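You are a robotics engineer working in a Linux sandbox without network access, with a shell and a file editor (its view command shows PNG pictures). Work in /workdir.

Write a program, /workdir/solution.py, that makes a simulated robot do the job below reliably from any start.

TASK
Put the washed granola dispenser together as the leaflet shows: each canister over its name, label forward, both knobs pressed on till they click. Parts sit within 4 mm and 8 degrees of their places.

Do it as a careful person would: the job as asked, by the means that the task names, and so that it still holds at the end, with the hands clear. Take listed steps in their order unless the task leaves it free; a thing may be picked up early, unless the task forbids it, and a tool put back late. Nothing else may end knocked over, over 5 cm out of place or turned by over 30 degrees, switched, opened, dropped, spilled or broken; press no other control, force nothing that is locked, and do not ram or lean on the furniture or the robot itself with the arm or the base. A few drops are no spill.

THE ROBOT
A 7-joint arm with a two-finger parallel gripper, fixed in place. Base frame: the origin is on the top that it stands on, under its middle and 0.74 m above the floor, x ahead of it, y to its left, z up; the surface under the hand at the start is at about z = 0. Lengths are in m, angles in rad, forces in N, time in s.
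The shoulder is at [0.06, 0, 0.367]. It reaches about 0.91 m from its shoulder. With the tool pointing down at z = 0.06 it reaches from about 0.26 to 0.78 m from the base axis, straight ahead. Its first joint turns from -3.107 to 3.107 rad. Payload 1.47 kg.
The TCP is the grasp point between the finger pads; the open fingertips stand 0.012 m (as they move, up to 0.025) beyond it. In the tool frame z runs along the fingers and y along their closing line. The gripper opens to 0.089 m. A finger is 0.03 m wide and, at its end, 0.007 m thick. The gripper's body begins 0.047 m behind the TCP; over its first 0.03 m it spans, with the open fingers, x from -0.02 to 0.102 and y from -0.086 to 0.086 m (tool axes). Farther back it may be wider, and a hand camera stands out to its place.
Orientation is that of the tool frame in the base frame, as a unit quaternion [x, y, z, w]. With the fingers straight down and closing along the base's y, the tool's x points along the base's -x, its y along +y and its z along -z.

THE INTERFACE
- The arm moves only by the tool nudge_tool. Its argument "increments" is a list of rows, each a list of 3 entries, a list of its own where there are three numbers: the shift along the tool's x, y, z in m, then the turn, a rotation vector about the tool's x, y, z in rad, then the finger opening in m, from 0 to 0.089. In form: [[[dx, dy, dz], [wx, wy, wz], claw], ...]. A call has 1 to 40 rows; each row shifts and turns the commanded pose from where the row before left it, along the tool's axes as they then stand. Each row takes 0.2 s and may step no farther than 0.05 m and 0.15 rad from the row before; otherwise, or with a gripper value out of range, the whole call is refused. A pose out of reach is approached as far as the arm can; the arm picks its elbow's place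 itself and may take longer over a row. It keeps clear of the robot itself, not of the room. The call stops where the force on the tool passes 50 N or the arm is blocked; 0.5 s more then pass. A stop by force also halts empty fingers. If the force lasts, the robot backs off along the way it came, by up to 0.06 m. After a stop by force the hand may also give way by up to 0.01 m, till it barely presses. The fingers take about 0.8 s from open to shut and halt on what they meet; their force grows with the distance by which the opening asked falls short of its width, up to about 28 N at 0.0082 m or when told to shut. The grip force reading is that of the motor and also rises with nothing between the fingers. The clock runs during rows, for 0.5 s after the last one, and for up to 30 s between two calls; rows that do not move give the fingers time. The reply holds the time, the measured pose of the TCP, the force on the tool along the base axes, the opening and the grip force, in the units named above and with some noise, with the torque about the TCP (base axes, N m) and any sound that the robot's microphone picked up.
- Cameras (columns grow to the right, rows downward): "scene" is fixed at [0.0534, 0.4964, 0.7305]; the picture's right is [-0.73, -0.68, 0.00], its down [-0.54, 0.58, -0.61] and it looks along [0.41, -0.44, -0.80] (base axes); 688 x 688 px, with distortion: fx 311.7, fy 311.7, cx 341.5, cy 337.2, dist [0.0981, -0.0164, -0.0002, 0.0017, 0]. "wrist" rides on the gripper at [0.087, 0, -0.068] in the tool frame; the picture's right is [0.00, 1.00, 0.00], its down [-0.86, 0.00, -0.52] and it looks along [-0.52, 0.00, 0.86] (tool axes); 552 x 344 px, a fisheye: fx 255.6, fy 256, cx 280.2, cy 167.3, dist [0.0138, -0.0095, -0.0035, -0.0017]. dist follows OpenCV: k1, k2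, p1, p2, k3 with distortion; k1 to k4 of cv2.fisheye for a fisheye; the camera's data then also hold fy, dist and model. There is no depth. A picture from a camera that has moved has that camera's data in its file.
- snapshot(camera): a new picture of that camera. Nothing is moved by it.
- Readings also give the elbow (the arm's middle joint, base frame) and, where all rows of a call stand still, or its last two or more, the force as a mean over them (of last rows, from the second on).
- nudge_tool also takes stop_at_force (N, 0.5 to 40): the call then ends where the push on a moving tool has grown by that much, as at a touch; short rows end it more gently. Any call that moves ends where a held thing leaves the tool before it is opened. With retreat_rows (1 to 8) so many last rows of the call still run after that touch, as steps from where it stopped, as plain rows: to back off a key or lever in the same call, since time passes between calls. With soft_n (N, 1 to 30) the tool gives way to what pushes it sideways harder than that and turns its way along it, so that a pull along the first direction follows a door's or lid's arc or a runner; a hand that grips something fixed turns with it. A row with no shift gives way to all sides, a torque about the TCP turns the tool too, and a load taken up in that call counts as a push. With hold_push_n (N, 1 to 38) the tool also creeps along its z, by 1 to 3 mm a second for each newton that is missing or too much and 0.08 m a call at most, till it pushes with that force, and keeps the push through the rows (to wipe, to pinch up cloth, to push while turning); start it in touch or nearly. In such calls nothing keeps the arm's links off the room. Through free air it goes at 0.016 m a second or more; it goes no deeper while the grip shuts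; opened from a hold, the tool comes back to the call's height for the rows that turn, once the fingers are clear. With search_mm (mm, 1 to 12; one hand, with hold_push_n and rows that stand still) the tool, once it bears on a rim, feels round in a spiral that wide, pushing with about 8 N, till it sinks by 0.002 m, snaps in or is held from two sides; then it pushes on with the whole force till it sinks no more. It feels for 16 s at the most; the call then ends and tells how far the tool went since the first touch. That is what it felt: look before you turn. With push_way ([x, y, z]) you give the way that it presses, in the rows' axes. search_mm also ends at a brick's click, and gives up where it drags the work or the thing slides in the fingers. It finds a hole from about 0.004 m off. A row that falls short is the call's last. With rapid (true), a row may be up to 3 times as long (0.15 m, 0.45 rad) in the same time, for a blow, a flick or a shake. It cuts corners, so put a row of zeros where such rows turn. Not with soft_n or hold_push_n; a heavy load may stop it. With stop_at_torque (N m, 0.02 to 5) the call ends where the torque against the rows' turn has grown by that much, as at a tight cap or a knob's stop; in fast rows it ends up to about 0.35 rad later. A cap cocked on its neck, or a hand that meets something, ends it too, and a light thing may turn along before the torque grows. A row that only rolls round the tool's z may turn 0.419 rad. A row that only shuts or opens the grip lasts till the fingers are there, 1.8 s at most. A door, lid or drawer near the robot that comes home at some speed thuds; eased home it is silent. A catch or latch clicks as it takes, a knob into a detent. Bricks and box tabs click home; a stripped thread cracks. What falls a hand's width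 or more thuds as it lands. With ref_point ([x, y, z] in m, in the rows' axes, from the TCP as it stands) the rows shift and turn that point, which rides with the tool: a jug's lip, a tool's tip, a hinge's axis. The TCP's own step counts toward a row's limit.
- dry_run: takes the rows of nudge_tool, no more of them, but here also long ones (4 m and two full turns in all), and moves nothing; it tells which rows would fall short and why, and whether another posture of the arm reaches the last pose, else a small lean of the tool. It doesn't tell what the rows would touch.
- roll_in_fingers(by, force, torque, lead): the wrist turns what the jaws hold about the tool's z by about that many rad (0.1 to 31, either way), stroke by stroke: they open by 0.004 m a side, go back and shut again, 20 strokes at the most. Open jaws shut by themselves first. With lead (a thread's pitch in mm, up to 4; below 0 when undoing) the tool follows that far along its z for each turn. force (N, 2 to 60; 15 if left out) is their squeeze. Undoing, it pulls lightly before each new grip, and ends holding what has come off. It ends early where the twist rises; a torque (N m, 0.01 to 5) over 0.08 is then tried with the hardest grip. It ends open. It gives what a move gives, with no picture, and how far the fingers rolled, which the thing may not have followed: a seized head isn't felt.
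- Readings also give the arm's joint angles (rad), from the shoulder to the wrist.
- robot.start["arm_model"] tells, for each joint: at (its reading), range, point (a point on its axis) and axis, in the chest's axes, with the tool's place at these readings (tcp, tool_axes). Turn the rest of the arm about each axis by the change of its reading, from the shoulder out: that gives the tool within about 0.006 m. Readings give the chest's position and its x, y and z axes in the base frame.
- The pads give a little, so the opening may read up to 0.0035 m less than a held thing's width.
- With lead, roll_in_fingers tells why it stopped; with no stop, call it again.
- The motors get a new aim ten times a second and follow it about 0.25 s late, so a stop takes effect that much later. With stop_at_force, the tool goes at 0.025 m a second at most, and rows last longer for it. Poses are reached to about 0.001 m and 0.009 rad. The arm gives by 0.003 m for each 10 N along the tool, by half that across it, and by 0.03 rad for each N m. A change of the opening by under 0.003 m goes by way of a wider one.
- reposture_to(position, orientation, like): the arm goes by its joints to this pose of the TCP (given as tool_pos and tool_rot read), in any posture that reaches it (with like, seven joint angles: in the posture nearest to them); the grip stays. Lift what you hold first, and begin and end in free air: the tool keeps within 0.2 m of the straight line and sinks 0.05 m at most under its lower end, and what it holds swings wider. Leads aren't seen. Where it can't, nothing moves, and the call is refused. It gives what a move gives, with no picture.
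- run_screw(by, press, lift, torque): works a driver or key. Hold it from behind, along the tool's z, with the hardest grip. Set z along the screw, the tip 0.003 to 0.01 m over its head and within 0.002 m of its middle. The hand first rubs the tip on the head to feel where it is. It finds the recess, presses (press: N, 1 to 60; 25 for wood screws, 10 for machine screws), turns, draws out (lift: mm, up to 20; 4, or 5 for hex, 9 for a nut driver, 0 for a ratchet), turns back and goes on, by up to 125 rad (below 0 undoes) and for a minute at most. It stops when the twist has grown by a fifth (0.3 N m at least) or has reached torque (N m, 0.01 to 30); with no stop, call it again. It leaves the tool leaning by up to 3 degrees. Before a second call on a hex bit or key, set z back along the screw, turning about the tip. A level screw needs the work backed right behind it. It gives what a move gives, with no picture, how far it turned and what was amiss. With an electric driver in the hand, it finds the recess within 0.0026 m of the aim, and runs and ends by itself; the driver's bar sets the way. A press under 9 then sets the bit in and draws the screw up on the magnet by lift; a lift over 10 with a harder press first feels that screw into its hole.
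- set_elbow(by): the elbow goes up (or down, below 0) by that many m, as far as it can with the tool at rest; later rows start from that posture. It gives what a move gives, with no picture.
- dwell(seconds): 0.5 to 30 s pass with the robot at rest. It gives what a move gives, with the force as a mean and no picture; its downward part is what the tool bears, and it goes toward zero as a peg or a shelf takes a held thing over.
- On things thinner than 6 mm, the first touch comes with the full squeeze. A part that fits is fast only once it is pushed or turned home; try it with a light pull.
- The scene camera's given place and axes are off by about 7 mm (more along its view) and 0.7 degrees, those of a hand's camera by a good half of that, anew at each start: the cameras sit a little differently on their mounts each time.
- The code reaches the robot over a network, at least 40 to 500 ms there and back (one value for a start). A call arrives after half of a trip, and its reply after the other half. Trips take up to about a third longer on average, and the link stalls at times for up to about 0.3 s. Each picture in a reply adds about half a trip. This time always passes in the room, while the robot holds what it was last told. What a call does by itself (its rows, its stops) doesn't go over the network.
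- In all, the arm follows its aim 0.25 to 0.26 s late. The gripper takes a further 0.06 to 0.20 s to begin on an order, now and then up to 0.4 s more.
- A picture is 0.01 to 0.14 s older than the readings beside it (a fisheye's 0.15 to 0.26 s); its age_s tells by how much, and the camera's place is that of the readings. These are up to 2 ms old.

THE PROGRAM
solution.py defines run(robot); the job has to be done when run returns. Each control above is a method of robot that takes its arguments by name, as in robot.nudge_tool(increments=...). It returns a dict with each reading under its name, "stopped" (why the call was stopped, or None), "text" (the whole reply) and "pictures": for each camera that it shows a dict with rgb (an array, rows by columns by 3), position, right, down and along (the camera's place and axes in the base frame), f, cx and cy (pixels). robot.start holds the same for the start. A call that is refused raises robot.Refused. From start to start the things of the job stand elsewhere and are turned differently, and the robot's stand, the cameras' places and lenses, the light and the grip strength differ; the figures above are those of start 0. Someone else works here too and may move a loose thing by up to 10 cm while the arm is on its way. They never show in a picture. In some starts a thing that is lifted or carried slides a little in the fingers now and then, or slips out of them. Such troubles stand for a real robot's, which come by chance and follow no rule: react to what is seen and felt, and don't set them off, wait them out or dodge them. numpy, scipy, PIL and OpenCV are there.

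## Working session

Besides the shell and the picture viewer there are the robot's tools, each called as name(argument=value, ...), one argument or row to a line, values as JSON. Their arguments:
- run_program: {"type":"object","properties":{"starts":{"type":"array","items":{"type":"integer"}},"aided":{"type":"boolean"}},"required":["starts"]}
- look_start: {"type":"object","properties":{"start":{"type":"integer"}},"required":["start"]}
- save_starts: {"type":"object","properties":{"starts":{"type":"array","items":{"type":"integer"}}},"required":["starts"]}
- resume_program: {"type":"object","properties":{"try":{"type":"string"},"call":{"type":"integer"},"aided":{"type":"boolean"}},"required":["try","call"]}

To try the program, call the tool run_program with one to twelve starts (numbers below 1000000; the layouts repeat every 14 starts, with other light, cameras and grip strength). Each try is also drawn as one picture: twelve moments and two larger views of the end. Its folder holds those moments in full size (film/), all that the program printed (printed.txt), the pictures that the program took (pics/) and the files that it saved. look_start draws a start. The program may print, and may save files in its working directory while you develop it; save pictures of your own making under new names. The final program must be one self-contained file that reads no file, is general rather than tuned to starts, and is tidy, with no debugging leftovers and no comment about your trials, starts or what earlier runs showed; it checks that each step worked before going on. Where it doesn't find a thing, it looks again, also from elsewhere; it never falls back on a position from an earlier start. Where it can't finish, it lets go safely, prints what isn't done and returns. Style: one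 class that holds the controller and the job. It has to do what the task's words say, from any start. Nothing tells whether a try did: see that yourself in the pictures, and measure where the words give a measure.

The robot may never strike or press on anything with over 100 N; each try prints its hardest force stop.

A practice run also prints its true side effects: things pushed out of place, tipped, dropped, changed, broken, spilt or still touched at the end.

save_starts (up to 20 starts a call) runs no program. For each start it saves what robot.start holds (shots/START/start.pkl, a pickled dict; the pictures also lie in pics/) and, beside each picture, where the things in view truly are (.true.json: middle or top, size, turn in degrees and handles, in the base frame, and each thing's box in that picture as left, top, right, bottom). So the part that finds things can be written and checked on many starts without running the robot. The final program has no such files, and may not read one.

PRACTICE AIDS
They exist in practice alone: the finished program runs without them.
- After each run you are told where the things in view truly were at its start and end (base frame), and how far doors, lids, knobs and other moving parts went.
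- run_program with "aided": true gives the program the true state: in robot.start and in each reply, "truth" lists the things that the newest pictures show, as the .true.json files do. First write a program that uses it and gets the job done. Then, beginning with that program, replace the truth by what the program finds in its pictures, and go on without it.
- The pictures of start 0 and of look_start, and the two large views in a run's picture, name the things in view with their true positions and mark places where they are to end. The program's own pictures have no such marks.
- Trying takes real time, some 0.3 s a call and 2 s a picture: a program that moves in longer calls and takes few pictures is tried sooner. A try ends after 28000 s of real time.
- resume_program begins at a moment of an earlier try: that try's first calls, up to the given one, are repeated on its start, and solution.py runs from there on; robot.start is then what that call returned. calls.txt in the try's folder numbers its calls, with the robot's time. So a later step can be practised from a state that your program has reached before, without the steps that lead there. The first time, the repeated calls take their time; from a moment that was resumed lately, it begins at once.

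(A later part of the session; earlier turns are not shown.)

run_program(
  starts=[54,55,56,57,58,59,60],
  aided=false,
)

```text
start 54: the program ran to its end; ended at 2412 s after 1313 calls; force stops 0; side effects: none; picture: runs/022_start54/film.png
truly, at the start (base frame, m): black spout middle [0.349, -0.036, 0.019], turned 27.0 degrees; wheel housing middle [0.178, 0.128, 0.025], turned 138.0 degrees; paddle wheel middle [0.224, -0.015, 0.02], turned -7.0 degrees; granola canister middle [0.304, 0.364, 0.068], turned -129.0 degrees; canister lid middle [0.129, 0.27, 0.016], turned 63.0 degrees; black spout middle [0.474, -0.031, 0.019], turned -9.0 degrees; wheel housing middle [0.813, 0.16, 0.025], turned 158.0 degrees; paddle wheel middle [0.641, 0.0, 0.02], turned -2.0 degrees; muesli canister middle [0.642, 0.177, 0.068], turned 158.0 degrees; canister lid middle [0.775, -0.014, 0.016], turned 17.0 degrees; ribbed knob middle [0.163, 0.048, 0.011], turned 93.0 degrees; ribbed knob middle [0.466, 0.046, 0.011], turned 130.0 degrees
truly, at the end (base frame, m): black spout middle [0.328, 0.17, 0.106], turned 90.0 degrees; wheel housing middle [0.328, 0.171, 0.15], turned -180.0 degrees; paddle wheel middle [0.224, -0.015, 0.02], turned -7.0 degrees; granola canister middle [0.304, 0.364, 0.068], turned -129.0 degrees; canister lid middle [0.129, 0.27, 0.016], turned 63.0 degrees; black spout middle [0.472, 0.17, 0.106], turned 0.0 degrees; wheel housing middle [0.027, 0.392, 0.029], turned 35.0 degrees; paddle wheel middle [0.083, 0.414, 0.02], turned -148.0 degrees; muesli canister middle [0.642, 0.177, 0.068], turned 158.0 degrees; canister lid middle [0.775, -0.014, 0.016], turned 17.0 degrees; ribbed knob middle [0.163, 0.048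, 0.011], turned 93.0 degrees; ribbed knob middle [0.466, 0.046, 0.011], turned 130.0 degrees; dispenser stand middle [0.4, 0.171, 0.08], turned 0.0 degrees
Not done: right housing, left wheel, right wheel, left knob, right knob, left canister, right canister, left lid, right lid.

start 55: the program ran to its end; ended at 1218 s after 584 calls; force stops 0; side effects: none; picture: runs/022_start55/film.png
truly, at the start (base frame, m): black spout middle [0.526, -0.074, 0.019], turned 125.0 degrees; wheel housing middle [0.367, -0.076, 0.025], turned -129.0 degrees; paddle wheel middle [0.267, -0.11, 0.02], turned -6.0 degrees; granola canister middle [0.25, 0.187, 0.068], turned -170.0 degrees; canister lid middle [0.226, 0.03, 0.016], turned 27.0 degrees; black spout middle [0.595, -0.169, 0.019], turned -154.0 degrees; wheel housing middle [0.575, 0.289, 0.025], turned 1.0 degrees; paddle wheel middle [0.738, -0.077, 0.02], turned -9.0 degrees; muesli canister middle [0.44, 0.29, 0.068], turned 178.0 degrees; canister lid middle [0.865, -0.048, 0.016], turned 169.0 degrees; ribbed knob middle [0.382, -0.168, 0.011], turned -20.0 degrees; ribbed knob middle [0.615, -0.067, 0.011], turned -74.0 degrees; dispenser stand middle [0.5, 0.072, 0.08], turned 0.0 degrees
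truly, at the end (base frame, m): wheel housing middle [0.572, 0.07, 0.15], turned 0.0 degrees; paddle wheel middle [0.428, 0.06, 0.15], turned -180.0 degrees; granola canister middle [0.428, 0.071, 0.231], turned 0.0 degrees; canister lid middle [0.428, 0.07, 0.307], turned 90.0 degrees; wheel housing middle [0.428, 0.071, 0.15], turned 0.0 degrees; paddle wheel middle [0.572, 0.06, 0.15], turned 1.0 degrees; muesli canister middle [0.572, 0.07, 0.231], turned 1.0 degrees; canister lid middle [0.572, 0.07, 0.307], turned -179.0 degrees; ribbed knob middle [0.428, 0.025, 0.15], turned -180.0 degrees; ribbed knob middle [0.572, 0.025, 0.15], turned -179.0 degrees; dispenser stand middle [0.5, 0.072, 0.08], turned 0.0 degrees
The dispenser is put together.

start 56: the program ran to its end; ended at 832 s after 489 calls; force stops 0; side effects: none; picture: runs/022_start56/film.png
truly, at the start (base frame, m): black spout middle [0.553, 0.07, 0.019], turned -20.0 degrees; wheel housing middle [0.645, -0.355, 0.025], turned -48.0 degrees; paddle wheel middle [0.687, 0.029, 0.02], turned -159.0 degrees; granola canister middle [0.805, -0.269, 0.068], turned -82.0 degrees; canister lid middle [0.826, -0.099, 0.016], turned -86.0 degrees; black spout middle [0.444, 0.057, 0.019], turned -126.0 degrees; wheel housing middle [0.5, -0.249, 0.025], turned -91.0 degrees; paddle wheel middle [0.342, 0.068, 0.02], turned -157.0 degrees; muesli canister middle [0.319, -0.198, 0.068], turned 172.0 degrees; canister lid middle [0.162, -0.19, 0.016], turned 41.0 degrees; ribbed knob middle [0.766, 0.101, 0.011], turned 111.0 degrees; ribbed knob middle [0.216, 0.111, 0.011], turned -124.0 degrees; dispenser stand middle [0.55, -0.121, 0.08], turned -180.0 degrees
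truly, at the end (base frame, m): wheel housing middle [0.622, -0.119, 0.15], turned 0.0 degrees; paddle wheel middle [0.622, -0.109, 0.15], turned 179.0 degrees; granola canister middle [0.622, -0.119, 0.231], turned 179.0 degrees; canister lid middle [0.477, -0.121, 0.307], turned 90.0 degrees; wheel housing middle [0.477, -0.12, 0.15], turned 0.0 degrees; paddle wheel middle [0.477, -0.11, 0.15], turned -180.0 degrees; muesli canister middle [0.477, -0.121, 0.231], turned -180.0 degrees; canister lid middle [0.622, -0.119, 0.307], turned 89.0 degrees; ribbed knob middle [0.623, -0.074, 0.15], turned 179.0 degrees; ribbed knob middle [0.477, -0.075, 0.15], turned -180.0 degrees; dispenser stand middle [0.55, -0.121, 0.08], turned -180.0 degrees
The dispenser is put together.

start 57: the program ran to its end; ended at 743 s after 394 calls; force stops 0; side effects: none; picture: runs/022_start57/film.png
truly, at the start (base frame, m): black spout middle [0.036, -0.454, 0.019], turned -157.0 degrees; wheel housing middle [0.028, -0.243, 0.025], turned -32.0 degrees; paddle wheel middle [0.003, -0.35, 0.02], turned -45.0 degrees; granola canister middle [0.271, -0.138, 0.068], turned -113.0 degrees; canister lid middle [0.124, -0.192, 0.016], turned -43.0 degrees; black spout middle [0.185, -0.529, 0.019], turned 108.0 degrees; wheel housing middle [0.407, -0.637, 0.025], turned 13.0 degrees; paddle wheel middle [0.249, -0.587, 0.02], turned -41.0 degrees; muesli canister middle [0.463, -0.499, 0.068], turned -21.0 degrees; canister lid middle [0.611, -0.63, 0.016], turned -142.0 degrees; ribbed knob middle [-0.083, -0.199, 0.011], turned 113.0 degrees; ribbed knob middle [0.258, -0.679, 0.011], turned 178.0 degrees; dispenser stand middle [0.263, -0.374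, 0.08], turned -45.0 degrees
truly, at the end (base frame, m): 
Not done: left spout, left housing, right housing, left wheel, right wheel, left knob, right knob, left canister, right canister, left lid, right lid.

start 58: the program ran to its end; ended at 936 s after 498 calls; force stops 0; side effects: none; picture: runs/022_start58/film.png
truly, at the start (base frame, m): black spout middle [0.475, 0.02, 0.019], turned 137.0 degrees; wheel housing middle [0.696, -0.233, 0.025], turned -82.0 degrees; paddle wheel middle [0.72, -0.026, 0.02], turned 172.0 degrees; granola canister middle [0.704, -0.4, 0.068], turned 134.0 degrees; canister lid middle [0.825, -0.157, 0.016], turned -145.0 degrees; black spout middle [0.631, -0.03, 0.019], turned -57.0 degrees; wheel housing middle [0.081, -0.176, 0.025], turned 5.0 degrees; paddle wheel middle [0.38, -0.004, 0.02], turned 179.0 degrees; muesli canister middle [0.264, -0.251, 0.068], turned 180.0 degrees; canister lid middle [0.203, -0.121, 0.016], turned -91.0 degrees; ribbed knob middle [0.551, -0.045, 0.011], turned 90.0 degrees; ribbed knob middle [0.191, -0.009, 0.011], turned -131.0 degrees; leaflet middle [0.103, -0.425, 0.133], turned -180.0 degrees; dispenser stand middle [0.5, -0.171, 0.08], turned -180.0 degrees
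truly, at the end (base frame, m): wheel housing middle [0.572, -0.17, 0.15], turned 0.0 degrees; paddle wheel middle [0.573, -0.16, 0.15], turned -180.0 degrees; granola canister middle [0.572, -0.17, 0.231], turned -180.0 degrees; canister lid middle [0.428, -0.17, 0.307], turned 0.0 degrees; wheel housing middle [0.428, -0.17, 0.15], turned 0.0 degrees; paddle wheel middle [0.427, -0.16, 0.15], turned 180.0 degrees; muesli canister middle [0.428, -0.171, 0.231], turned -180.0 degrees; canister lid middle [0.573, -0.17, 0.307], turned -90.0 degrees; ribbed knob middle [0.573, -0.125, 0.15], turned -180.0 degrees; ribbed knob middle [0.428, -0.125, 0.15], turned 180.0 degrees; dispenser stand middle [0.5, -0.171, 0.08], turned -180.0 degrees
The dispenser is put together.

start 59: the program ran to its end; ended at 983 s after 509 calls; force stops 0; side effects: none; picture: runs/022_start59/film.png
truly, at the start (base frame, m): black spout middle [0.616, -0.097, 0.019], turned -113.0 degrees; wheel housing middle [0.369, -0.118, 0.025], turned -10.0 degrees; paddle wheel middle [0.279, -0.074, 0.02], turned 0.0 degrees; granola canister middle [0.375, 0.235, 0.068], turned -7.0 degrees; canister lid middle [0.237, 0.08, 0.016], turned 18.0 degrees; black spout middle [0.622, 0.204, 0.019], turned 119.0 degrees; wheel housing middle [0.483, -0.055, 0.025], turned 7.0 degrees; paddle wheel middle [0.695, -0.045, 0.02], turned -1.0 degrees; muesli canister middle [0.779, 0.152, 0.068], turned -10.0 degrees; canister lid middle [0.861, -0.084, 0.016], turned 140.0 degrees; ribbed knob middle [0.503, -0.136, 0.011], turned -93.0 degrees; ribbed knob middle [0.707, 0.043, 0.011], turned 165.0 degrees; dispenser stand middle [0.5, 0.071, 0.08], turned 0.0 degrees
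truly, at the end (base frame, m): wheel housing middle [0.427, 0.071, 0.15], turned 180.0 degrees; paddle wheel middle [0.428, 0.06, 0.15], turned 0.0 degrees; granola canister middle [0.428, 0.071, 0.231], turned 0.0 degrees; canister lid middle [0.571, 0.071, 0.307], turned 0.0 degrees; wheel housing middle [0.571, 0.07, 0.15], turned 180.0 degrees; paddle wheel middle [0.571, 0.06, 0.15], turned 1.0 degrees; muesli canister middle [0.572, 0.07, 0.231], turned 0.0 degrees; canister lid middle [0.427, 0.071, 0.307], turned -90.0 degrees; ribbed knob middle [0.572, 0.025, 0.15], turned -179.0 degrees; ribbed knob middle [0.428, 0.025, 0.15], turned 0.0 degrees; dispenser stand middle [0.5, 0.071, 0.08], turned 0.0 degrees
The dispenser is put together.

start 60: the program ran to its end; ended at 985 s after 563 calls; force stops 1, the hardest at 55 N; side effects: none; picture: runs/022_start60/film.png
truly, at the start (base frame, m): black spout middle [0.494, -0.277, 0.019], turned 1.0 degrees; wheel housing middle [0.187, -0.136, 0.025], turned 12.0 degrees; paddle wheel middle [0.316, -0.289, 0.02], turned -3.0 degrees; granola canister middle [0.321, 0.022, 0.068], turned -91.0 degrees; canister lid middle [0.064, -0.251, 0.016], turned 27.0 degrees; black spout middle [0.789, -0.229, 0.019], turned -116.0 degrees; wheel housing middle [0.504, 0.042, 0.025], turned -35.0 degrees; paddle wheel middle [0.649, -0.277, 0.02], turned 11.0 degrees; muesli canister middle [0.648, -0.044, 0.068], turned 138.0 degrees; canister lid middle [0.86, -0.097, 0.016], turned 12.0 degrees; ribbed knob middle [0.248, -0.285, 0.011], turned 141.0 degrees; ribbed knob middle [0.416, -0.274, 0.011], turned 138.0 degrees; dispenser stand middle [0.4, -0.129, 0.08], turned 0.0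 degrees
truly, at the end (base frame, m): wheel housing middle [0.329, -0.129, 0.15], turned 0.0 degrees; paddle wheel middle [0.329, -0.14, 0.15], turned 0.0 degrees; granola canister middle [0.329, -0.129, 0.231], turned 0.0 degrees; canister lid middle [0.33, -0.129, 0.307], turned 90.0 degrees; wheel housing middle [0.472, -0.13, 0.15], turned -179.0 degrees; paddle wheel middle [0.472, -0.14, 0.15], turned 1.0 degrees; muesli canister middle [0.472, -0.129, 0.231], turned 1.0 degrees; canister lid middle [0.471, -0.129, 0.307], turned -179.0 degrees; ribbed knob middle [0.329, -0.175, 0.15], turned -180.0 degrees; ribbed knob middle [0.473, -0.176, 0.15], turned 1.0 degrees; dispenser stand middle [0.4, -0.129, 0.08], turned 0.0 degrees
The dispenser is put together.
```

```bash
cd /workdir; cat runs/022_start57/log.txt | cut -c1-230 | head -70; echo; tail -5 runs/022_start57/calls2.txt | cut -c1-250
```

```text
SURVEY t 93.5 cpu 58.063 pics 15 mount [-0.159  0.319 -6.036] [-4.549 -2.91  -0.003] red -1 missing []
  table [0.001 0.058 0.   ] -0.025 1.772
   stand [ 0.264 -0.373  0.   ] like 1.086 14989 no truth 0
   leaflet [ 0.664 -0.527  0.   ] like 1.355 499 no truth 0
   knob [ 0.259 -0.679  0.   ] like 1.31 280 no truth 0
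   knob [-0.082 -0.198  0.   ] like 1.289 542 no truth 0
   spout [ 0.186 -0.528  0.   ] like 1.206 1688 no truth 0
   canister [ 0.464 -0.498  0.   ] like 1.137 2571 no truth -0.16
   housing [ 0.408 -0.637  0.   ] like 1.12 1010 no truth 0
   wheel [ 0.012 -0.342  0.019] like 1.12 1091 no truth 0
   housing [ 0.029 -0.243  0.   ] like 1.111 1754 no truth 0
   spout [ 0.037 -0.454  0.   ] like 1.093 1675 no truth 0
   wheel [ 0.257 -0.578  0.019] like 1.03 1279 no truth 0
   lid [ 0.611 -0.629  0.   ] like 1.024 796 no truth 0
   lid [ 0.125 -0.192  0.   ] like 1.013 1117 no truth 0
   canister [ 0.271 -0.138  0.   ] like 0.976 2253 no truth 0.18
ADV 48
TAKE spout [ 0.186 -0.528  0.   ] cost 0.797 lean 0 t 93.5 call 48 cpu 61
   p015_follow_part follow spout 0.409 no truth like [(1.14, 343), (1.14, 343), (0.49, 351), (0.27, 369)] 
   p016_follow_part follow spout 0.502 no truth like [(1.06, 347), (1.06, 347), (0.54, 164), (0.61, 333)] 
   gripped 0.058
   p017_insert hand 1 steady 1.02 no truth slid 1.03 no truth shift [-0.7 -0.   0.3] turn 0.4
   p018_has_slid hand 1 steady 0.95 no truth slid 1.00 no truth shift [-0.6 -0.  -0.5] turn 0.4
   press spout True left 0.274 clicked False
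ADV 78
   p020_inspect seated spout True misfit 0.804 0.301 no truth like 1.097 2
ADV 83
TAKE spout [ 0.037 -0.454  0.   ] cost 0.889 lean 0 t 178.1 call 83 cpu 69
   p021_follow_part follow spout 0.586 no truth like [(1.14, 343), (1.13, 343), (0.43, 350), (0.37, 369)] 
   p022_follow_part follow spout 0.618 no truth like [(1.07, 347), (1.06, 347), (0.47, 124), (0.26, 202)] 
   gripped 0.058
   STOP 103 reposture_to 0 None travel/insert/insert/advance/advance t 217.7 [0.179, -0.3636, 0.2037] F [0.2, 0.1, 0.4] op 0.0002 13.7 the held thing left the tool; the commanded pose is now the measured one ['stopped: the held th
PRINT Setback: the spout slipped out of the fingers.
ADV 104
SEARCH ['spout'] [array([ 0.179 , -0.3637,  0.    ])]
   p031_check_find check spout [ 0.062 -0.443  0.039] 1.242 2052 True no truth [(1.19, 682), (1.24, 2725)] 
  searched cpu 11.854 missing []
   stand [ 0.264 -0.373  0.   ] like 1.086 14989 no truth 0
   leaflet [ 0.664 -0.527  0.   ] like 1.355 499 no truth 0
   knob [ 0.259 -0.678  0.   ] like 1.335 536 no truth 0
   knob [-0.083 -0.198  0.   ] like 1.284 287 no truth 0
   canister [ 0.464 -0.498  0.   ] like 1.225 1960 no truth -0.16
   housing [ 0.408 -0.637  0.   ] like 1.186 2082 no truth 0
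   wheel [ 0.011 -0.342  0.019] like 1.115 1056 no truth 0
   housing [ 0.029 -0.243  0.   ] like 1.118 1271 no truth 0
   wheel [ 0.257 -0.578  0.019] like 1.099 1281 no truth 0
   lid [ 0.611 -0.629  0.   ] like 1.158 521 no truth 0
   lid [ 0.125 -0.192  0.   ] like 1.137 1104 no truth 0
   canister [ 0.271 -0.138  0.   ] like 1.086 2680 no truth 0.18
   spout [ 0.313 -0.425  0.087] like 1.206 1688 no truth 0
   spout [ 0.062 -0.443  0.039] like 1.242 2052 no truth 0
TAKE spout [ 0.062 -0.443  0.039] cost 3.75 lean 3 t 269.1 call 133 cpu 88
   p032_follow_part follow spout 0.121 no truth like [(1.23, 292), (1.23, 292), (0.13, 289), (0.1, 299)] 
   p033_follow_part follow spout 0.136 no truth like [(1.07, 283), (1.07, 283), (0.51, 255), (0.25, 154)] 
   gripped 0.058
PUT spout
   p034_put_down hand 1 steady 1.06 no truth slid 1.06 no truth shift [-0.   0.6  1. ] turn 0.2
   p035_follow_part follow spout 0.728 no truth like [(1.24, 292), (1.24, 292), (0.16, 354), (0.0, 227)] 
ADV 161
PRINT Setback: the spout is out of reach.
ADV 161
SEARCH ['spout'] [array([ 0.06654302, -0.44380379,  0.        ])]
   p044_check_find check spout [ 0.066 -0.443  0.039] 1.193 1987 True no truth [(1.15, 668), (1.18, 2638)] 
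  searched cpu 8.677 missing []
   stand [ 0.264 -0.373  0.   ] like 1.086 14989 no truth 0
   leaflet [ 0.664 -0.527  0.   ] like 1.355 499 no truth 0
   knob [ 0.259 -0.678  0.   ] like 1.303 403 no truth 0
   knob [-0.083 -0.198  0.   ] like 1.302 353 no truth 0
   canister [ 0.464 -0.498  0.   ] like 1.192 2374 no truth -0.16
   housing [ 0.408 -0.636  0.   ] like 1.103 1592 no truth 0

389 nudge_tool 6 None move/leave_by/take/take/advance t 736.8 [0.0416, -0.4652, 0.1015] F [0.0, -0.5, 0.0] op 0.0822 0.0 None [] [-1.648, 0.496, -0.065, 2.073, 0.428, 0.805, 1.696]
390 nudge_tool 4 None move/leave_by/take/take/advance t 738.4 [0.0419, -0.464, 0.1408] F [-0.1, -0.3, 0.6] op 0.0822 0.0 None [] [-1.63, 0.403, -0.091, 2.079, 0.4, 0.888, 1.731]
391 reposture_to 0 None travel/look_at/run/run/<module> t 739.7 [0.1353, -0.4459, 0.296] F [0.3, 0.5, 0.3] op 0.0822 0.0 None [] [-1.428, 0.058, -0.052, 2.053, 0.18, 1.15, 1.82]
392 reposture_to 0 None travel/look_at/run/run/<module> t 741.1 [0.1785, -0.3731, 0.4355] F [-0.4, 0.6, 0.4] op 0.0822 0.2 None [] [-1.295, -0.286, 0.051, 2.021, -0.033, 1.417, 1.901]
393 dwell 0 None look/<lambda>/look_at/run/run t 742.3 [0.1785, -0.3733, 0.4355] F [0.3, -0.5, -0.2] op 0.0822 0.0 None ['mean force: [0.25, 0.0, -0.14]'] [-1.295, -0.283, 0.051, 2.018, -0.031, 1.422, 1.901]
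```

```bash
cd /workdir; grep -E "TAKE|PRINT|SEARCH|PUT|STOP|searched|gripped|route|press" runs/022_start54/log.txt | cut -c1-210 | head -70
```

```text
TAKE spout [ 0.473 -0.03   0.   ] cost 0.989 lean 0 t 86.4 call 49 cpu 61
   gripped 0.058
   press spout True left -0.072 clicked False
TAKE spout [ 0.348 -0.035  0.   ] cost 1.243 lean 7 t 165.0 call 85 cpu 69
   gripped 0.058
   press spout True left -0.033 clicked False
TAKE housing [0.812 0.161 0.   ] cost 1.962 lean 40 t 218.1 call 119 cpu 84
   STOP 137 nudge_tool 4 None move/leave_by/take/take/advance t 258.7 [0.8096, 0.1503, 0.1514] F [-0.2, -0.2, 0.3] op 0.0 22.6 stopped in row 4: the held thing left the tool; the commanded pose is now the measu
PRINT Setback: the housing slipped out of the fingers.
SEARCH ['housing'] [array([0.8096, 0.1502, 0.    ])]
  searched cpu 11.394 missing []
TAKE housing [ 0.814  0.161 -0.   ] cost 2.159 lean 16 t 301.6 call 167 cpu 97
   gripped 0.003
   STOP 194 nudge_tool 19 3 move/press_home/press_home/insert/insert t 343.0 [0.4987, 0.1743, 0.1759] F [1.5, 0.6, 0.8] op 0.0027 24.2 stopped in row 12: the force on the tool changed by as much as was asked; t
   STOP 195 nudge_tool 10 4 move/press_home/press_home/insert/insert t 345.3 [0.499, 0.1743, 0.1702] F [0.3, -0.4, 0.1] op 0.0027 24.6 stopped in row 8: the force on the tool changed by as much as was asked; th
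   press housing True left 0.504 clicked False
TAKE housing [0.177 0.129 0.   ] cost 6.546 lean 24 t 352.6 call 202 cpu 103
   gripped 0.003
   STOP 234 nudge_tool 19 3 move/press_home/press_home/insert/insert t 400.2 [0.3416, 0.1984, 0.1936] F [0.0, -1.1, -0.1] op 0.0028 25.4 stopped in row 17: the force on the tool changed by as much as was asked;
   STOP 235 nudge_tool 6 4 move/press_home/press_home/insert/insert t 401.6 [0.3422, 0.1983, 0.1913] F [-0.7, -0.7, 1.3] op 0.0028 25.3 stopped in row 4: the force on the tool changed by as much as was asked; t
   press housing True left 0.076 clicked False
TAKE wheel [0.641 0.012 0.019] cost 1.04 lean 7 t 410.5 call 242 cpu 109
   gripped 0.007
   STOP 271 nudge_tool 40 3 move/press_home/press_home/insert/insert t 467.8 [0.4717, 0.1221, 0.1844] F [-0.6, -1.2, 1.2] op 0.0072 28.0 stopped in row 32: the force on the tool changed by as much as was asked;
   STOP 272 nudge_tool 22 4 move/press_home/press_home/insert/insert t 469.4 [0.4713, 0.1221, 0.184] F [0.1, 0.1, 1.0] op 0.0072 28.1 stopped in row 5: the force on the tool changed by as much as was asked; the
   press wheel False left 21.197 clicked False
   STOP 282 nudge_tool 40 3 move/press_home/press_home/insert/insert t 487.4 [0.4717, 0.1205, 0.2124] F [0.9, 0.5, 1.6] op 0.0072 28.0 stopped in row 4: the force on the tool changed by as much as was asked; th
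   STOP 283 nudge_tool 40 4 move/press_home/press_home/insert/insert t 488.7 [0.4726, 0.1199, 0.2131] F [0.1, 0.9, 1.7] op 0.0072 27.8 stopped in row 4: the force on the tool changed by as much as was asked; th
   press wheel False left 50.297 clicked False
   STOP 291 nudge_tool 40 3 move/press_home/press_home/insert/insert t 505.8 [0.4699, 0.1226, 0.1875] F [-0.3, -0.2, -0.2] op 0.0072 27.5 stopped in row 27: the force on the tool changed by as much as was asked
   STOP 292 nudge_tool 25 4 move/press_home/press_home/insert/insert t 507.5 [0.4698, 0.1225, 0.1869] F [0.3, -0.7, 0.5] op 0.0072 27.8 stopped in row 6: the force on the tool changed by as much as was asked; t
   press wheel False left 24.091 clicked False
PRINT Setback: the wheel would not go in.
PUT wheel
PRINT Setback: the housing does not sit in its place.
TAKE housing [0.471 0.164 0.13 ] cost 0.398 lean 10 t 546.8 call 317 cpu 141
   gripped 0.058
   STOP 343 nudge_tool 19 3 move/press_home/press_home/insert/insert t 590.9 [0.4726, 0.1709, 0.1657] F [0.4, -0.4, 0.2] op 0.0582 27.5 stopped in row 16: the force on the tool changed by as much as was asked; 
   press housing True left 1.305 clicked False
TAKE wheel [0.607 0.002 0.019] cost 1.047 lean 7 t 599.3 call 350 cpu 148
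   gripped 0.008
   STOP 377 nudge_tool 40 3 move/press_home/press_home/insert/insert t 653.2 [0.471, 0.1212, 0.1813] F [0.7, -0.6, -0.3] op 0.0077 28.1 stopped in row 33: the force on the tool changed by as much as was asked; 
   STOP 378 nudge_tool 19 4 move/press_home/press_home/insert/insert t 655.1 [0.4718, 0.1211, 0.1786] F [-0.7, 0.2, -1.3] op 0.0077 27.9 stopped in row 7: the force on the tool changed by as much as was asked; 
   STOP 379 nudge_tool 16 5 move/press_home/press_home/insert/insert t 656.5 [0.4719, 0.1212, 0.1779] F [-1.6, -2.3, 1.6] op 0.0081 27.7 stopped in row 4: the force on the tool changed by as much as was asked; 
   press wheel False left 15.057 clicked False
   STOP 389 nudge_tool 40 3 move/press_home/press_home/insert/insert t 680.5 [0.4727, 0.1211, 0.1863] F [-1.0, 0.0, -0.2] op 0.0079 28.0 stopped in row 29: the force on the tool changed by as much as was asked;
   STOP 390 nudge_tool 24 4 move/press_home/press_home/insert/insert t 683.8 [0.4732, 0.1209, 0.1776] F [0.0, -0.9, 0.4] op 0.0079 28.1 stopped in row 13: the force on the tool changed by as much as was asked; 
   STOP 391 nudge_tool 15 5 move/press_home/press_home/insert/insert t 687.1 [0.4725, 0.1208, 0.1672] F [0.1, -1.1, -0.2] op 0.0079 27.9 stopped in row 14: the force on the tool changed by as much as was asked;
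   STOP 392 nudge_tool 5 5 move/press_home/press_home/insert/insert t 688.8 [0.4732, 0.1205, 0.1659] F [-1.0, -0.2, -0.1] op 0.0079 28.1 stopped in row 5: the force on the tool changed by as much as was asked; 
   press wheel True left 3.047 clicked False
PRINT Setback: the housing does not sit in its place.
PRINT Setback: the housing is out of reach.
SEARCH ['housing'] [array([0.47735479, 0.17021047, 0.        ])]
  searched cpu 12.465 missing []
TAKE housing [0.287 0.158 0.064] cost 5.418 lean 45 t 817.8 call 474 cpu 199
PRINT Setback: the housing is not where it was.
SEARCH ['housing'] [array([0.28691507, 0.15779349, 0.        ])]
  searched cpu 31.241 missing []
PRINT Setback: the housing is out of reach.
SEARCH ['housing'] [array([0.33267327, 0.18256515, 0.        ])]
  searched cpu 74.988 missing ['housing']
PRINT Setback: the housing does not sit in its place.
TAKE housing [0.477 0.17  0.13 ] cost 2.936 lean 13 t 1109.3 call 632 cpu 316
   gripped 0.058
PUT housing
   STOP 655 nudge_tool 5 4 move/feel_way/put_down/put_down/bring_out t 1152.3 [0.5893, 0.0021, 0.0433] F [0.2, -0.4, 0.0] op 0.0581 27.9 stopped in row 5: the force on the tool changed by as much as was asked; 
   STOP 656 nudge_tool 4 4 move/feel_way/put_down/put_down/bring_out t 1153.6 [0.5888, 0.0023, 0.0433] F [-0.2, 0.3, -0.2] op 0.0581 27.7 stopped in row 3: the force on the tool changed by as much as was asked;
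TAKE housing [0.588 0.002 0.   ] cost 2.092 lean 7 t 1160.3 call 662 cpu 329
   gripped 0.058
PUT housing
```

```bash
cd /workdir; grep -E "TAKE|PRINT|SEARCH|PUT|STOP|gripped|route|press|follow|check" runs/022_start57/log.txt | cut -c1-190 | sed -n 18,70p; cat dev/mc.py
```

```text
PUT spout
   p035_follow_part follow spout 0.728 no truth like [(1.24, 292), (1.24, 292), (0.16, 354), (0.0, 227)] 
PRINT Setback: the spout is out of reach.
SEARCH ['spout'] [array([ 0.06654302, -0.44380379,  0.        ])]
   p044_check_find check spout [ 0.066 -0.443  0.039] 1.193 1987 True no truth [(1.15, 668), (1.18, 2638)] 
TAKE spout [ 0.066 -0.443  0.039] cost 3.807 lean 4 t 364.7 call 190 cpu 105
   p045_follow_part follow spout 0.098 no truth like [(1.19, 292), (1.19, 292), (0.11, 255), (0.11, 254)] 
   p046_follow_part follow spout 0.193 no truth like [(1.16, 284), (1.13, 284), (0.58, 255), (0.22, 121)] 
   gripped 0.058
PUT spout
   STOP 211 nudge_tool 16 4 move/feel_way/put_down/put_down/bring_out t 409.6 [0.0647, -0.4467, 0.0372] F [-0.1, 0.6, 1.3] op 0.047 26.1 stopped in row 16: the force on the tool changed by a
   STOP 212 nudge_tool 7 4 move/feel_way/put_down/put_down/bring_out t 411.2 [0.0655, -0.4462, 0.0373] F [0.2, 0.9, 0.4] op 0.047 26.2 stopped in row 4: the force on the tool changed by as m
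   STOP 213 nudge_tool 9 4 move/feel_way/put_down/put_down/bring_out t 412.5 [0.0641, -0.4473, 0.037] F [-0.3, 0.9, 0.7] op 0.047 25.8 stopped in row 3: the force on the tool changed by as m
   STOP 214 nudge_tool 13 4 move/feel_way/put_down/put_down/bring_out t 414.0 [0.0653, -0.4465, 0.0374] F [0.0, 0.3, 1.3] op 0.047 26.0 stopped in row 4: the force on the tool changed by as 
   p048_follow_part follow spout 0.719 no truth like [(1.21, 292), (1.21, 292), (0.1, 230), (0.12, 262)] 
PRINT Setback: the spout is out of reach.
SEARCH ['spout'] [array([ 0.06611756, -0.44512224,  0.        ])]
   p057_check_find check spout [ 0.058 -0.457  0.014] 0.83 1325 True no truth [(0.68, 539), (0.79, 1862)] 
TAKE spout [ 0.058 -0.457  0.014] cost 4.201 lean 27 t 486.3 call 249 cpu 134
   p058_follow_part follow spout 1.645 no truth like [(0.67, 281), (0.24, 231), (0.69, 238), (0.21, 244)] 
   p059_follow_part follow spout False no truth like [(0.51, 225), (0.28, 105), (0.19, 118), (0.2, 199)] 
PRINT Setback: the spout is not where it was.
SEARCH ['spout'] [array([ 0.05687581, -0.45777109,  0.        ])]
   p068_check_find check spout [ 0.052 -0.436  0.015] 0.861 1975 True no truth [(0.66, 570), (0.81, 2560)] 
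TAKE spout [ 0.052 -0.436  0.015] cost 1.169 lean 58 t 553.2 call 291 cpu 143
   p069_follow_part follow spout 114.713 no truth like [(0.76, 329), (1.1, 293), (0.88, 293), (0.47, 264)] 
PRINT Setback: the spout is not where it was.
TAKE spout [-0.059 -0.408  0.015] cost 1.489 lean 58 t 560.3 call 296 cpu 144
   p070_follow_part follow spout 143.087 no truth like [(0.28, 325), (0.35, 206), (0.41, 206), (0.72, 299)] 
PRINT Setback: the spout is not where it was.
TAKE spout [ 0.071 -0.467  0.015] cost 2.674 lean 42 t 572.9 call 302 cpu 145
   p071_follow_part follow spout 105.056 no truth like [(0.68, 309), (0.47, 192), (0.09, 113), (0.86, 222)] 
PRINT Setback: the spout is not where it was.
TAKE spout [ 0.172 -0.439  0.015] cost 6.361 lean 23 t 582.0 call 309 cpu 145
   p072_follow_part follow spout False no truth like [(0.3, 283), (0.62, 106), (0.52, 83), (0.38, 174)] 
PRINT Setback: the spout is not where it was.
SEARCH ['spout'] [array([ 0.17246827, -0.43857101,  0.        ])]
   p081_check_find check spout [ 0.058 -0.448 -0.006] 0.977 1492 True no truth [(0.81, 627), (0.94, 2058)] 
TAKE spout [ 0.058 -0.448 -0.006] cost 1.193 lean 19 t 656.5 call 344 cpu 175
   p082_follow_part follow spout 4.576 no truth like [(0.82, 314), (0.81, 370), (0.3, 195), (0.31, 302)] 
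   p083_follow_part follow spout 1.446 no truth like [(0.64, 316), (0.61, 283), (0.41, 169), (0.1, 158)] 
PRINT Setback: the fingers did not close on the spout.
TAKE spout [ 0.055 -0.452 -0.006] cost 1.185 lean 19 t 685.5 call 361 cpu 177
   p084_follow_part follow spout 3.8 no truth like [(0.67, 335), (0.7, 339), (0.31, 96), (0.26, 198)] 
   p085_follow_part follow spout 99.419 no truth like [(0.58, 313), (1.23, 225), (0.55, 175), (0.42, 139)] 
PRINT Setback: the spout is not where it was.
TAKE spout [-0.033 -0.404 -0.006] cost 1.141 lean 18 t 708.3 call 373 cpu 178
   p086_follow_part follow spout 112.515 no truth like [(0.14, 351), (0.72, 318), (0.7, 321), (0.28, 232)] 
PRINT Setback: the spout is not where it was.
TAKE spout [ 0.071 -0.447 -0.006] cost 1.152 lean 18 t 715.5 call 378 cpu 179
   p087_follow_part follow spout 2.484 no truth like [(0.72, 352), (0.72, 345), (0.27, 327), (0.0, 195)] 
   p088_follow_part follow spout 124.503 no truth like [(0.48, 314), (0.42, 252), (0.3, 236), (1.15, 186)] 
PRINT Setback: the spout is not where it was.
"""planning-only Monte Carlo of dropped parts: mc.py kind n seed layouts..."""
from kin import *
import copy,io,contextlib
class M(K):
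    gone=None
    def forget(s,t,p): raise RuntimeError('reach '+t.kind)
    def advance(s): return Assembler.advance(s)
def stages(i):
    f=f'mc_{i}.pkl'
    if os.path.exists(f): return pickle.load(open(f,'rb'))
    R=Fake(pickle.load(open(f'../shots/{i}/start.pkl','rb'))); k=M(R); k.truth=layout(i); k.survey(); out=[]; last=None
    while k.open_places():
        if k.open_places()[0]!=last and not k.held and not k.unchecked:
            last=k.open_places()[0]; out.append((last,dump(k)))
        try: k.advance()
        except RuntimeError as e: print(e)
    pickle.dump(out,open(f,'wb')); return out
def dump(k): return dict(things=[(t.kind,t.pose,t.moves,getattr(t,'redness',0),[p for p,v in k.fitted.items() if v is t]) for t in k.things],q=k.joints,T=k.tool,table=k.table.pose)
def load(i,S):
    R=Fake(pickle.load(open(f'../shots/{i}/start.pkl','rb'))); k=M(R); R.q=S['q']; R.T=S['T']; k.reading=R.rd(); k.red_side=-1; k.unexplored_height=0; k.table=new_thing('table',S['table'])
    for kind,P,m,r,fit in S['things']:
        t=new_thing(kind,P); t.moves=m; t.redness=r; k.things.append(t)
        for p in fit: k.fitted[p]=t
        if kind=='stand': k.stand=t
    return k
ODDS=dict(wheel=[1,0],knob=[.4,.3,.3],spout=[.3,.5,.2],housing=[.4,.25,.25,.1],canister=[.3,.15,.15,.15,.15,.1],lid=[.7,.15,.05,.1])
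SCAT=dict(wheel=.07,knob=.13,spout=.05,housing=.05,canister=.06,lid=.03)
def sample(kind,i,seed):
    rng=np.random.default_rng([i,seed,STEPS.index(kind)]); c=[s for s in stages(i) if s[0][0]==kind]; place,S=c[rng.integers(len(c))]; k=load(i,S)
    t=k.parts_for(*place); t=t[rng.integers(len(t))]; k.things=without(k.things,t)
    goal=transform(k.seat(*place),Z*HOVER[kind]); r=rng.choice(len(ODDS[kind]),p=ODDS[kind])
    while True:
        u=rng.random(); p=(t.pose[:3,3]*(1-u)+goal*u+rng.normal(size=3)*SCAT[kind])*(1,1,0)
        n=new_thing(kind,shifted(pose(turn=Z*rng.uniform(0,6.3))@RESTS[kind][r],p)); n.redness=t.redness
        loc=transform(inverse(k.stand.pose),p)
        if abs(loc[0])<0.135 and abs(loc[1])<0.063: n.pose=shifted(n.pose,Z*0.0135)
        if k.table_margin(transform(n.pose,HULL_CORNERS[kind])).min()>0 and all(room_between(n,o)>-0.002 for o in k.things) and distance_to_boxes(transform(n.pose,HULL_POINTS[kind]),np.eye(4),PEDESTAL).min()>0: break
    k.things.append(n); return k,n,r,loc
def trial(kind,i,seed):
    k,n,r,loc=sample(kind,i,seed); P=n.pose; t0=time.time(); err=''; bad=0
    for _ in range(14):
        if not any(a==kind for a,_ in k.open_places()): break
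        try: k.advance()
        except RuntimeError as e:
            err+='{%s}'%e; bad+=1
            if 'reach' in str(e) or bad>3: break
    ok=not any(a==kind for a,_ in k.open_places())
    return ok,'%s L%d s%d rest%d loc %s r %.2f %s %s %.0fs'%(kind,i,seed,r,np.round(loc[:2],2),np.linalg.norm(P[:2,3]),k.out,err,time.time()-t0)
if __name__=='__main__':
    kind=sys.argv[1]; res=[]
    for i in map(int,sys.argv[4:]) if sys.argv[4:] else range(14):
        for seed in range(int(sys.argv[2]),int(sys.argv[3])):
            ok,txt=trial(kind,i,seed); res.append(ok)
            if not ok or '{' in txt: print('ok  ' if ok else 'FAIL',txt,flush=True)
    print(kind,sum(res),'of',len(res))
```

```bash
cd /workdir; grep -E "follow|hand|seated|press|TAKE|PRINT" runs/022_start54/log.txt | cut -c1-190 | sed -n 13,75p; cat dev/iv.py dev/st.py
```

```text
   press spout True left -0.033 clicked False
   p026_inspect seated spout True misfit 0.779 0.115 no truth like 1.039 2
TAKE housing [0.812 0.161 0.   ] cost 1.962 lean 40 t 218.1 call 119 cpu 84
   p027_follow_part follow housing 0.903 no truth like [(1.01, 366), (1.01, 366), (0.8, 352), (0.37, 116)] 
   p028_follow_part follow housing 0.445 no truth like [(0.97, 366), (0.97, 366), (0.71, 352), (0.41, 289)] 
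PRINT Setback: the housing slipped out of the fingers.
TAKE housing [ 0.814  0.161 -0.   ] cost 2.159 lean 16 t 301.6 call 167 cpu 97
   p038_follow_part follow housing 0.644 no truth like [(0.97, 290), (0.97, 289), (0.87, 287), (0.19, 114)] 
   p039_follow_part follow housing 0.203 no truth like [(1.13, 264), (0.44, 112), (0.49, 97), (0.24, 244)] 
   p040_insert hand 1 steady 1.11 no truth slid 1.12 no truth shift [-0.6  0.1 -0.8] turn 0.1
   p041_has_slid hand 1 steady 1.06 no truth slid 1.08 no truth shift [-0.2  0.3 -0.2] turn 0.4
   STOP 194 nudge_tool 19 3 move/press_home/press_home/insert/insert t 343.0 [0.4987, 0.1743, 0.1759] F [1.5, 0.6, 0.8] op 0.0027 24.2 stopped in row 12: the force on the tool changed by as 
   STOP 195 nudge_tool 10 4 move/press_home/press_home/insert/insert t 345.3 [0.499, 0.1743, 0.1702] F [0.3, -0.4, 0.1] op 0.0027 24.6 stopped in row 8: the force on the tool changed by as m
   press housing True left 0.504 clicked False
   p043_inspect seated housing True misfit 1.062 0.149 no truth like 1.13 2
TAKE housing [0.177 0.129 0.   ] cost 6.546 lean 24 t 352.6 call 202 cpu 103
   p044_follow_part follow housing 0.667 no truth like [(1.1, 269), (1.1, 269), (0.79, 328), (0.67, 205)] 
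   p045_follow_part follow housing 0.21 no truth like [(1.05, 188), (0.36, 136), (0.35, 152), (0.1, 109)] 
   p046_insert hand 1 steady 1.16 no truth slid 1.16 no truth shift [-0.3 -0.7 -0.6] turn 0.1
   p047_has_slid hand 1 steady 1.16 no truth slid 1.16 no truth shift [ 0.2  0.1 -0.7] turn 0.1
   STOP 234 nudge_tool 19 3 move/press_home/press_home/insert/insert t 400.2 [0.3416, 0.1984, 0.1936] F [0.0, -1.1, -0.1] op 0.0028 25.4 stopped in row 17: the force on the tool changed by a
   STOP 235 nudge_tool 6 4 move/press_home/press_home/insert/insert t 401.6 [0.3422, 0.1983, 0.1913] F [-0.7, -0.7, 1.3] op 0.0028 25.3 stopped in row 4: the force on the tool changed by as 
   press housing True left 0.076 clicked False
   p049_inspect seated housing True misfit 0.512 0.176 no truth like 1.138 2
TAKE wheel [0.641 0.012 0.019] cost 1.04 lean 7 t 410.5 call 242 cpu 109
   p050_follow_part follow wheel 0.755 no truth like [(1.01, 200), (1.0, 200), (0.96, 198), (0.12, 113)] 
   p051_follow_part follow wheel 0.571 no truth like [(0.83, 164), (0.8, 164), (0.77, 162), (0.09, 54)] 
   p052_insert hand 1 steady 0.91 no truth slid 0.95 no truth shift [-0.   0.3 -0.7] turn 0.5
   p053_has_slid hand 1 steady 0.95 no truth slid 0.95 no truth shift [-0.2  0.1  0.4] turn 0.1
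   STOP 271 nudge_tool 40 3 move/press_home/press_home/insert/insert t 467.8 [0.4717, 0.1221, 0.1844] F [-0.6, -1.2, 1.2] op 0.0072 28.0 stopped in row 32: the force on the tool changed by a
   STOP 272 nudge_tool 22 4 move/press_home/press_home/insert/insert t 469.4 [0.4713, 0.1221, 0.184] F [0.1, 0.1, 1.0] op 0.0072 28.1 stopped in row 5: the force on the tool changed by as mu
   press wheel False left 21.197 clicked False
   p054_insert hand 1 steady 0.91 no truth slid 0.91 no truth shift [-0.  -0.1 -0.1] turn 0.5
   p055_has_slid hand 1 steady 0.90 no truth slid 0.92 no truth shift [ 0.1  0.1 -0.3] turn 0.4
   STOP 282 nudge_tool 40 3 move/press_home/press_home/insert/insert t 487.4 [0.4717, 0.1205, 0.2124] F [0.9, 0.5, 1.6] op 0.0072 28.0 stopped in row 4: the force on the tool changed by as m
   STOP 283 nudge_tool 40 4 move/press_home/press_home/insert/insert t 488.7 [0.4726, 0.1199, 0.2131] F [0.1, 0.9, 1.7] op 0.0072 27.8 stopped in row 4: the force on the tool changed by as m
   press wheel False left 50.297 clicked False
   p056_insert hand 1 steady 0.90 no truth slid 0.92 no truth shift [-0.   0.3 -0.2] turn 0.4
   STOP 291 nudge_tool 40 3 move/press_home/press_home/insert/insert t 505.8 [0.4699, 0.1226, 0.1875] F [-0.3, -0.2, -0.2] op 0.0072 27.5 stopped in row 27: the force on the tool changed by 
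   STOP 292 nudge_tool 25 4 move/press_home/press_home/insert/insert t 507.5 [0.4698, 0.1225, 0.1869] F [0.3, -0.7, 0.5] op 0.0072 27.8 stopped in row 6: the force on the tool changed by as 
   press wheel False left 24.091 clicked False
PRINT Setback: the wheel would not go in.
   p057_put_down hand 1 steady 0.91 no truth slid 0.92 no truth shift [ 0.  -0.2 -0.1] turn 0.8
   p058_follow_part follow wheel 1.02 no truth like [(1.01, 199), (1.01, 199), (0.96, 197), (0.37, 199)] 
   p060_inspect seated housing False misfit 7.54 5.844 no truth like 1.034 2
   p062_inspect seated housing False misfit 8.17 10.702 no truth like 1.14 4
PRINT Setback: the housing does not sit in its place.
TAKE housing [0.471 0.164 0.13 ] cost 0.398 lean 10 t 546.8 call 317 cpu 141
   p063_follow_part follow housing 0.359 no truth like [(1.14, 327), (0.44, 308), (0.33, 328), (0.42, 273)] 
   p064_follow_part follow housing 0.378 no truth like [(1.14, 302), (0.68, 156), (0.66, 93), (0.51, 162)] 
   p065_insert hand 1 steady 1.16 no truth slid 1.16 no truth shift [-0.4  0.1  1.7] turn 0.1
   p066_has_slid hand 1 steady 1.13 no truth slid 1.13 no truth shift [-0.6  0.1  1.2] turn 0.0
   STOP 343 nudge_tool 19 3 move/press_home/press_home/insert/insert t 590.9 [0.4726, 0.1709, 0.1657] F [0.4, -0.4, 0.2] op 0.0582 27.5 stopped in row 16: the force on the tool changed by as
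   press housing True left 1.305 clicked False
   p068_inspect seated housing True misfit 0.969 0.067 no truth like 1.113 2
TAKE wheel [0.607 0.002 0.019] cost 1.047 lean 7 t 599.3 call 350 cpu 148
   p069_follow_part follow wheel 0.171 no truth like [(1.03, 200), (1.03, 200), (0.98, 198), (0.26, 170)] 
   p070_follow_part follow wheel 0.744 no truth like [(0.84, 196), (0.8, 196), (0.78, 192), (0.11, 71)] 
   p071_insert hand 1 steady 0.90 no truth slid 0.93 no truth shift [ 1.5 -0.  -0.1] turn 0.9
   p072_has_slid hand 1 steady 0.91 no truth slid 0.85 no truth shift [-0.2  0.2  0.8] turn 0.3
   STOP 377 nudge_tool 40 3 move/press_home/press_home/insert/insert t 653.2 [0.471, 0.1212, 0.1813] F [0.7, -0.6, -0.3] op 0.0077 28.1 stopped in row 33: the force on the tool changed by as
   STOP 378 nudge_tool 19 4 move/press_home/press_home/insert/insert t 655.1 [0.4718, 0.1211, 0.1786] F [-0.7, 0.2, -1.3] op 0.0077 27.9 stopped in row 7: the force on the tool changed by as
   STOP 379 nudge_tool 16 5 move/press_home/press_home/insert/insert t 656.5 [0.4719, 0.1212, 0.1779] F [-1.6, -2.3, 1.6] op 0.0081 27.7 stopped in row 4: the force on the tool changed by as
from st import *
# usage: iv.py size cols run:n,n,n ...
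ims=[]; size=float(sys.argv[1])
for a in sys.argv[3:]:
    d,ns=a.split(':')
    for n in map(int,ns.split(',')):
        A,v=at(d,n); T=[new_thing(A.held.kind,v.tool@A.held.as_gripped)] if A.held else []
        if not T and 'follow' in v.name: T=[min(A.loose(),key=lambda t:np.linalg.norm((t.pose-v.tool)[:3,3]))]
        c=T[0].pose[:3,3] if T else transform(v.camera,(0,0,0.22))
        im=draw(v,T,centre=c,size=size,out=330) if size else draw(v,T); cv2.putText(im,d[-2:]+' '+v.name.split('/')[-1][1:12],(3,14),0,0.5,(255,255,0),1); ims.append(im)
mont(ims,'../v/a.png',int(sys.argv[2]),1)
from vt import *
from kin import Fake
def restore(f,cls=Assembler,start=0):
    S=pickle.load(open(f,'rb')); S=S.get('state',S)
    import re; n=int(re.search(r'start(\d+)',f).group(1))
    R=Fake(pickle.load(open(f'/workdir/shots/{n%14}/start.pkl','rb'))); A=cls(R); A.reading=S['reading']; R.q=A.joints; R.T=A.tool; R.op=A.opening=S['opening']
    A.mount_error=S['mount_error']; A.red_side=S['red_side']; A.unexplored_height=S['unexplored']; A.table=new_thing('table',S['table']) if S['table'] is not None else None
    for t in S['things']:
        n=new_thing(t['kind'],t['pose']); n.moves=t['moves']; n.redness=t['redness']; A.things.append(n)
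        for k in t['fit']: A.fitted[k]=n
        if t['held']: A.held=n; n.in_hand=t['in_hand']; n.as_gripped=t["as_gripped"]; n.site=GRIP_SITES[n.kind][t['site']]; R.w=n.site.width
        if n.kind=='stand': A.stand=n
    return A
def at(d,n,cls=Assembler):
    f=glob.glob(f'/workdir/runs/{d}/p{n:03d}_*.pkl')[0]; A=restore(f,cls); return A,rview(f,A.mount_error)
```

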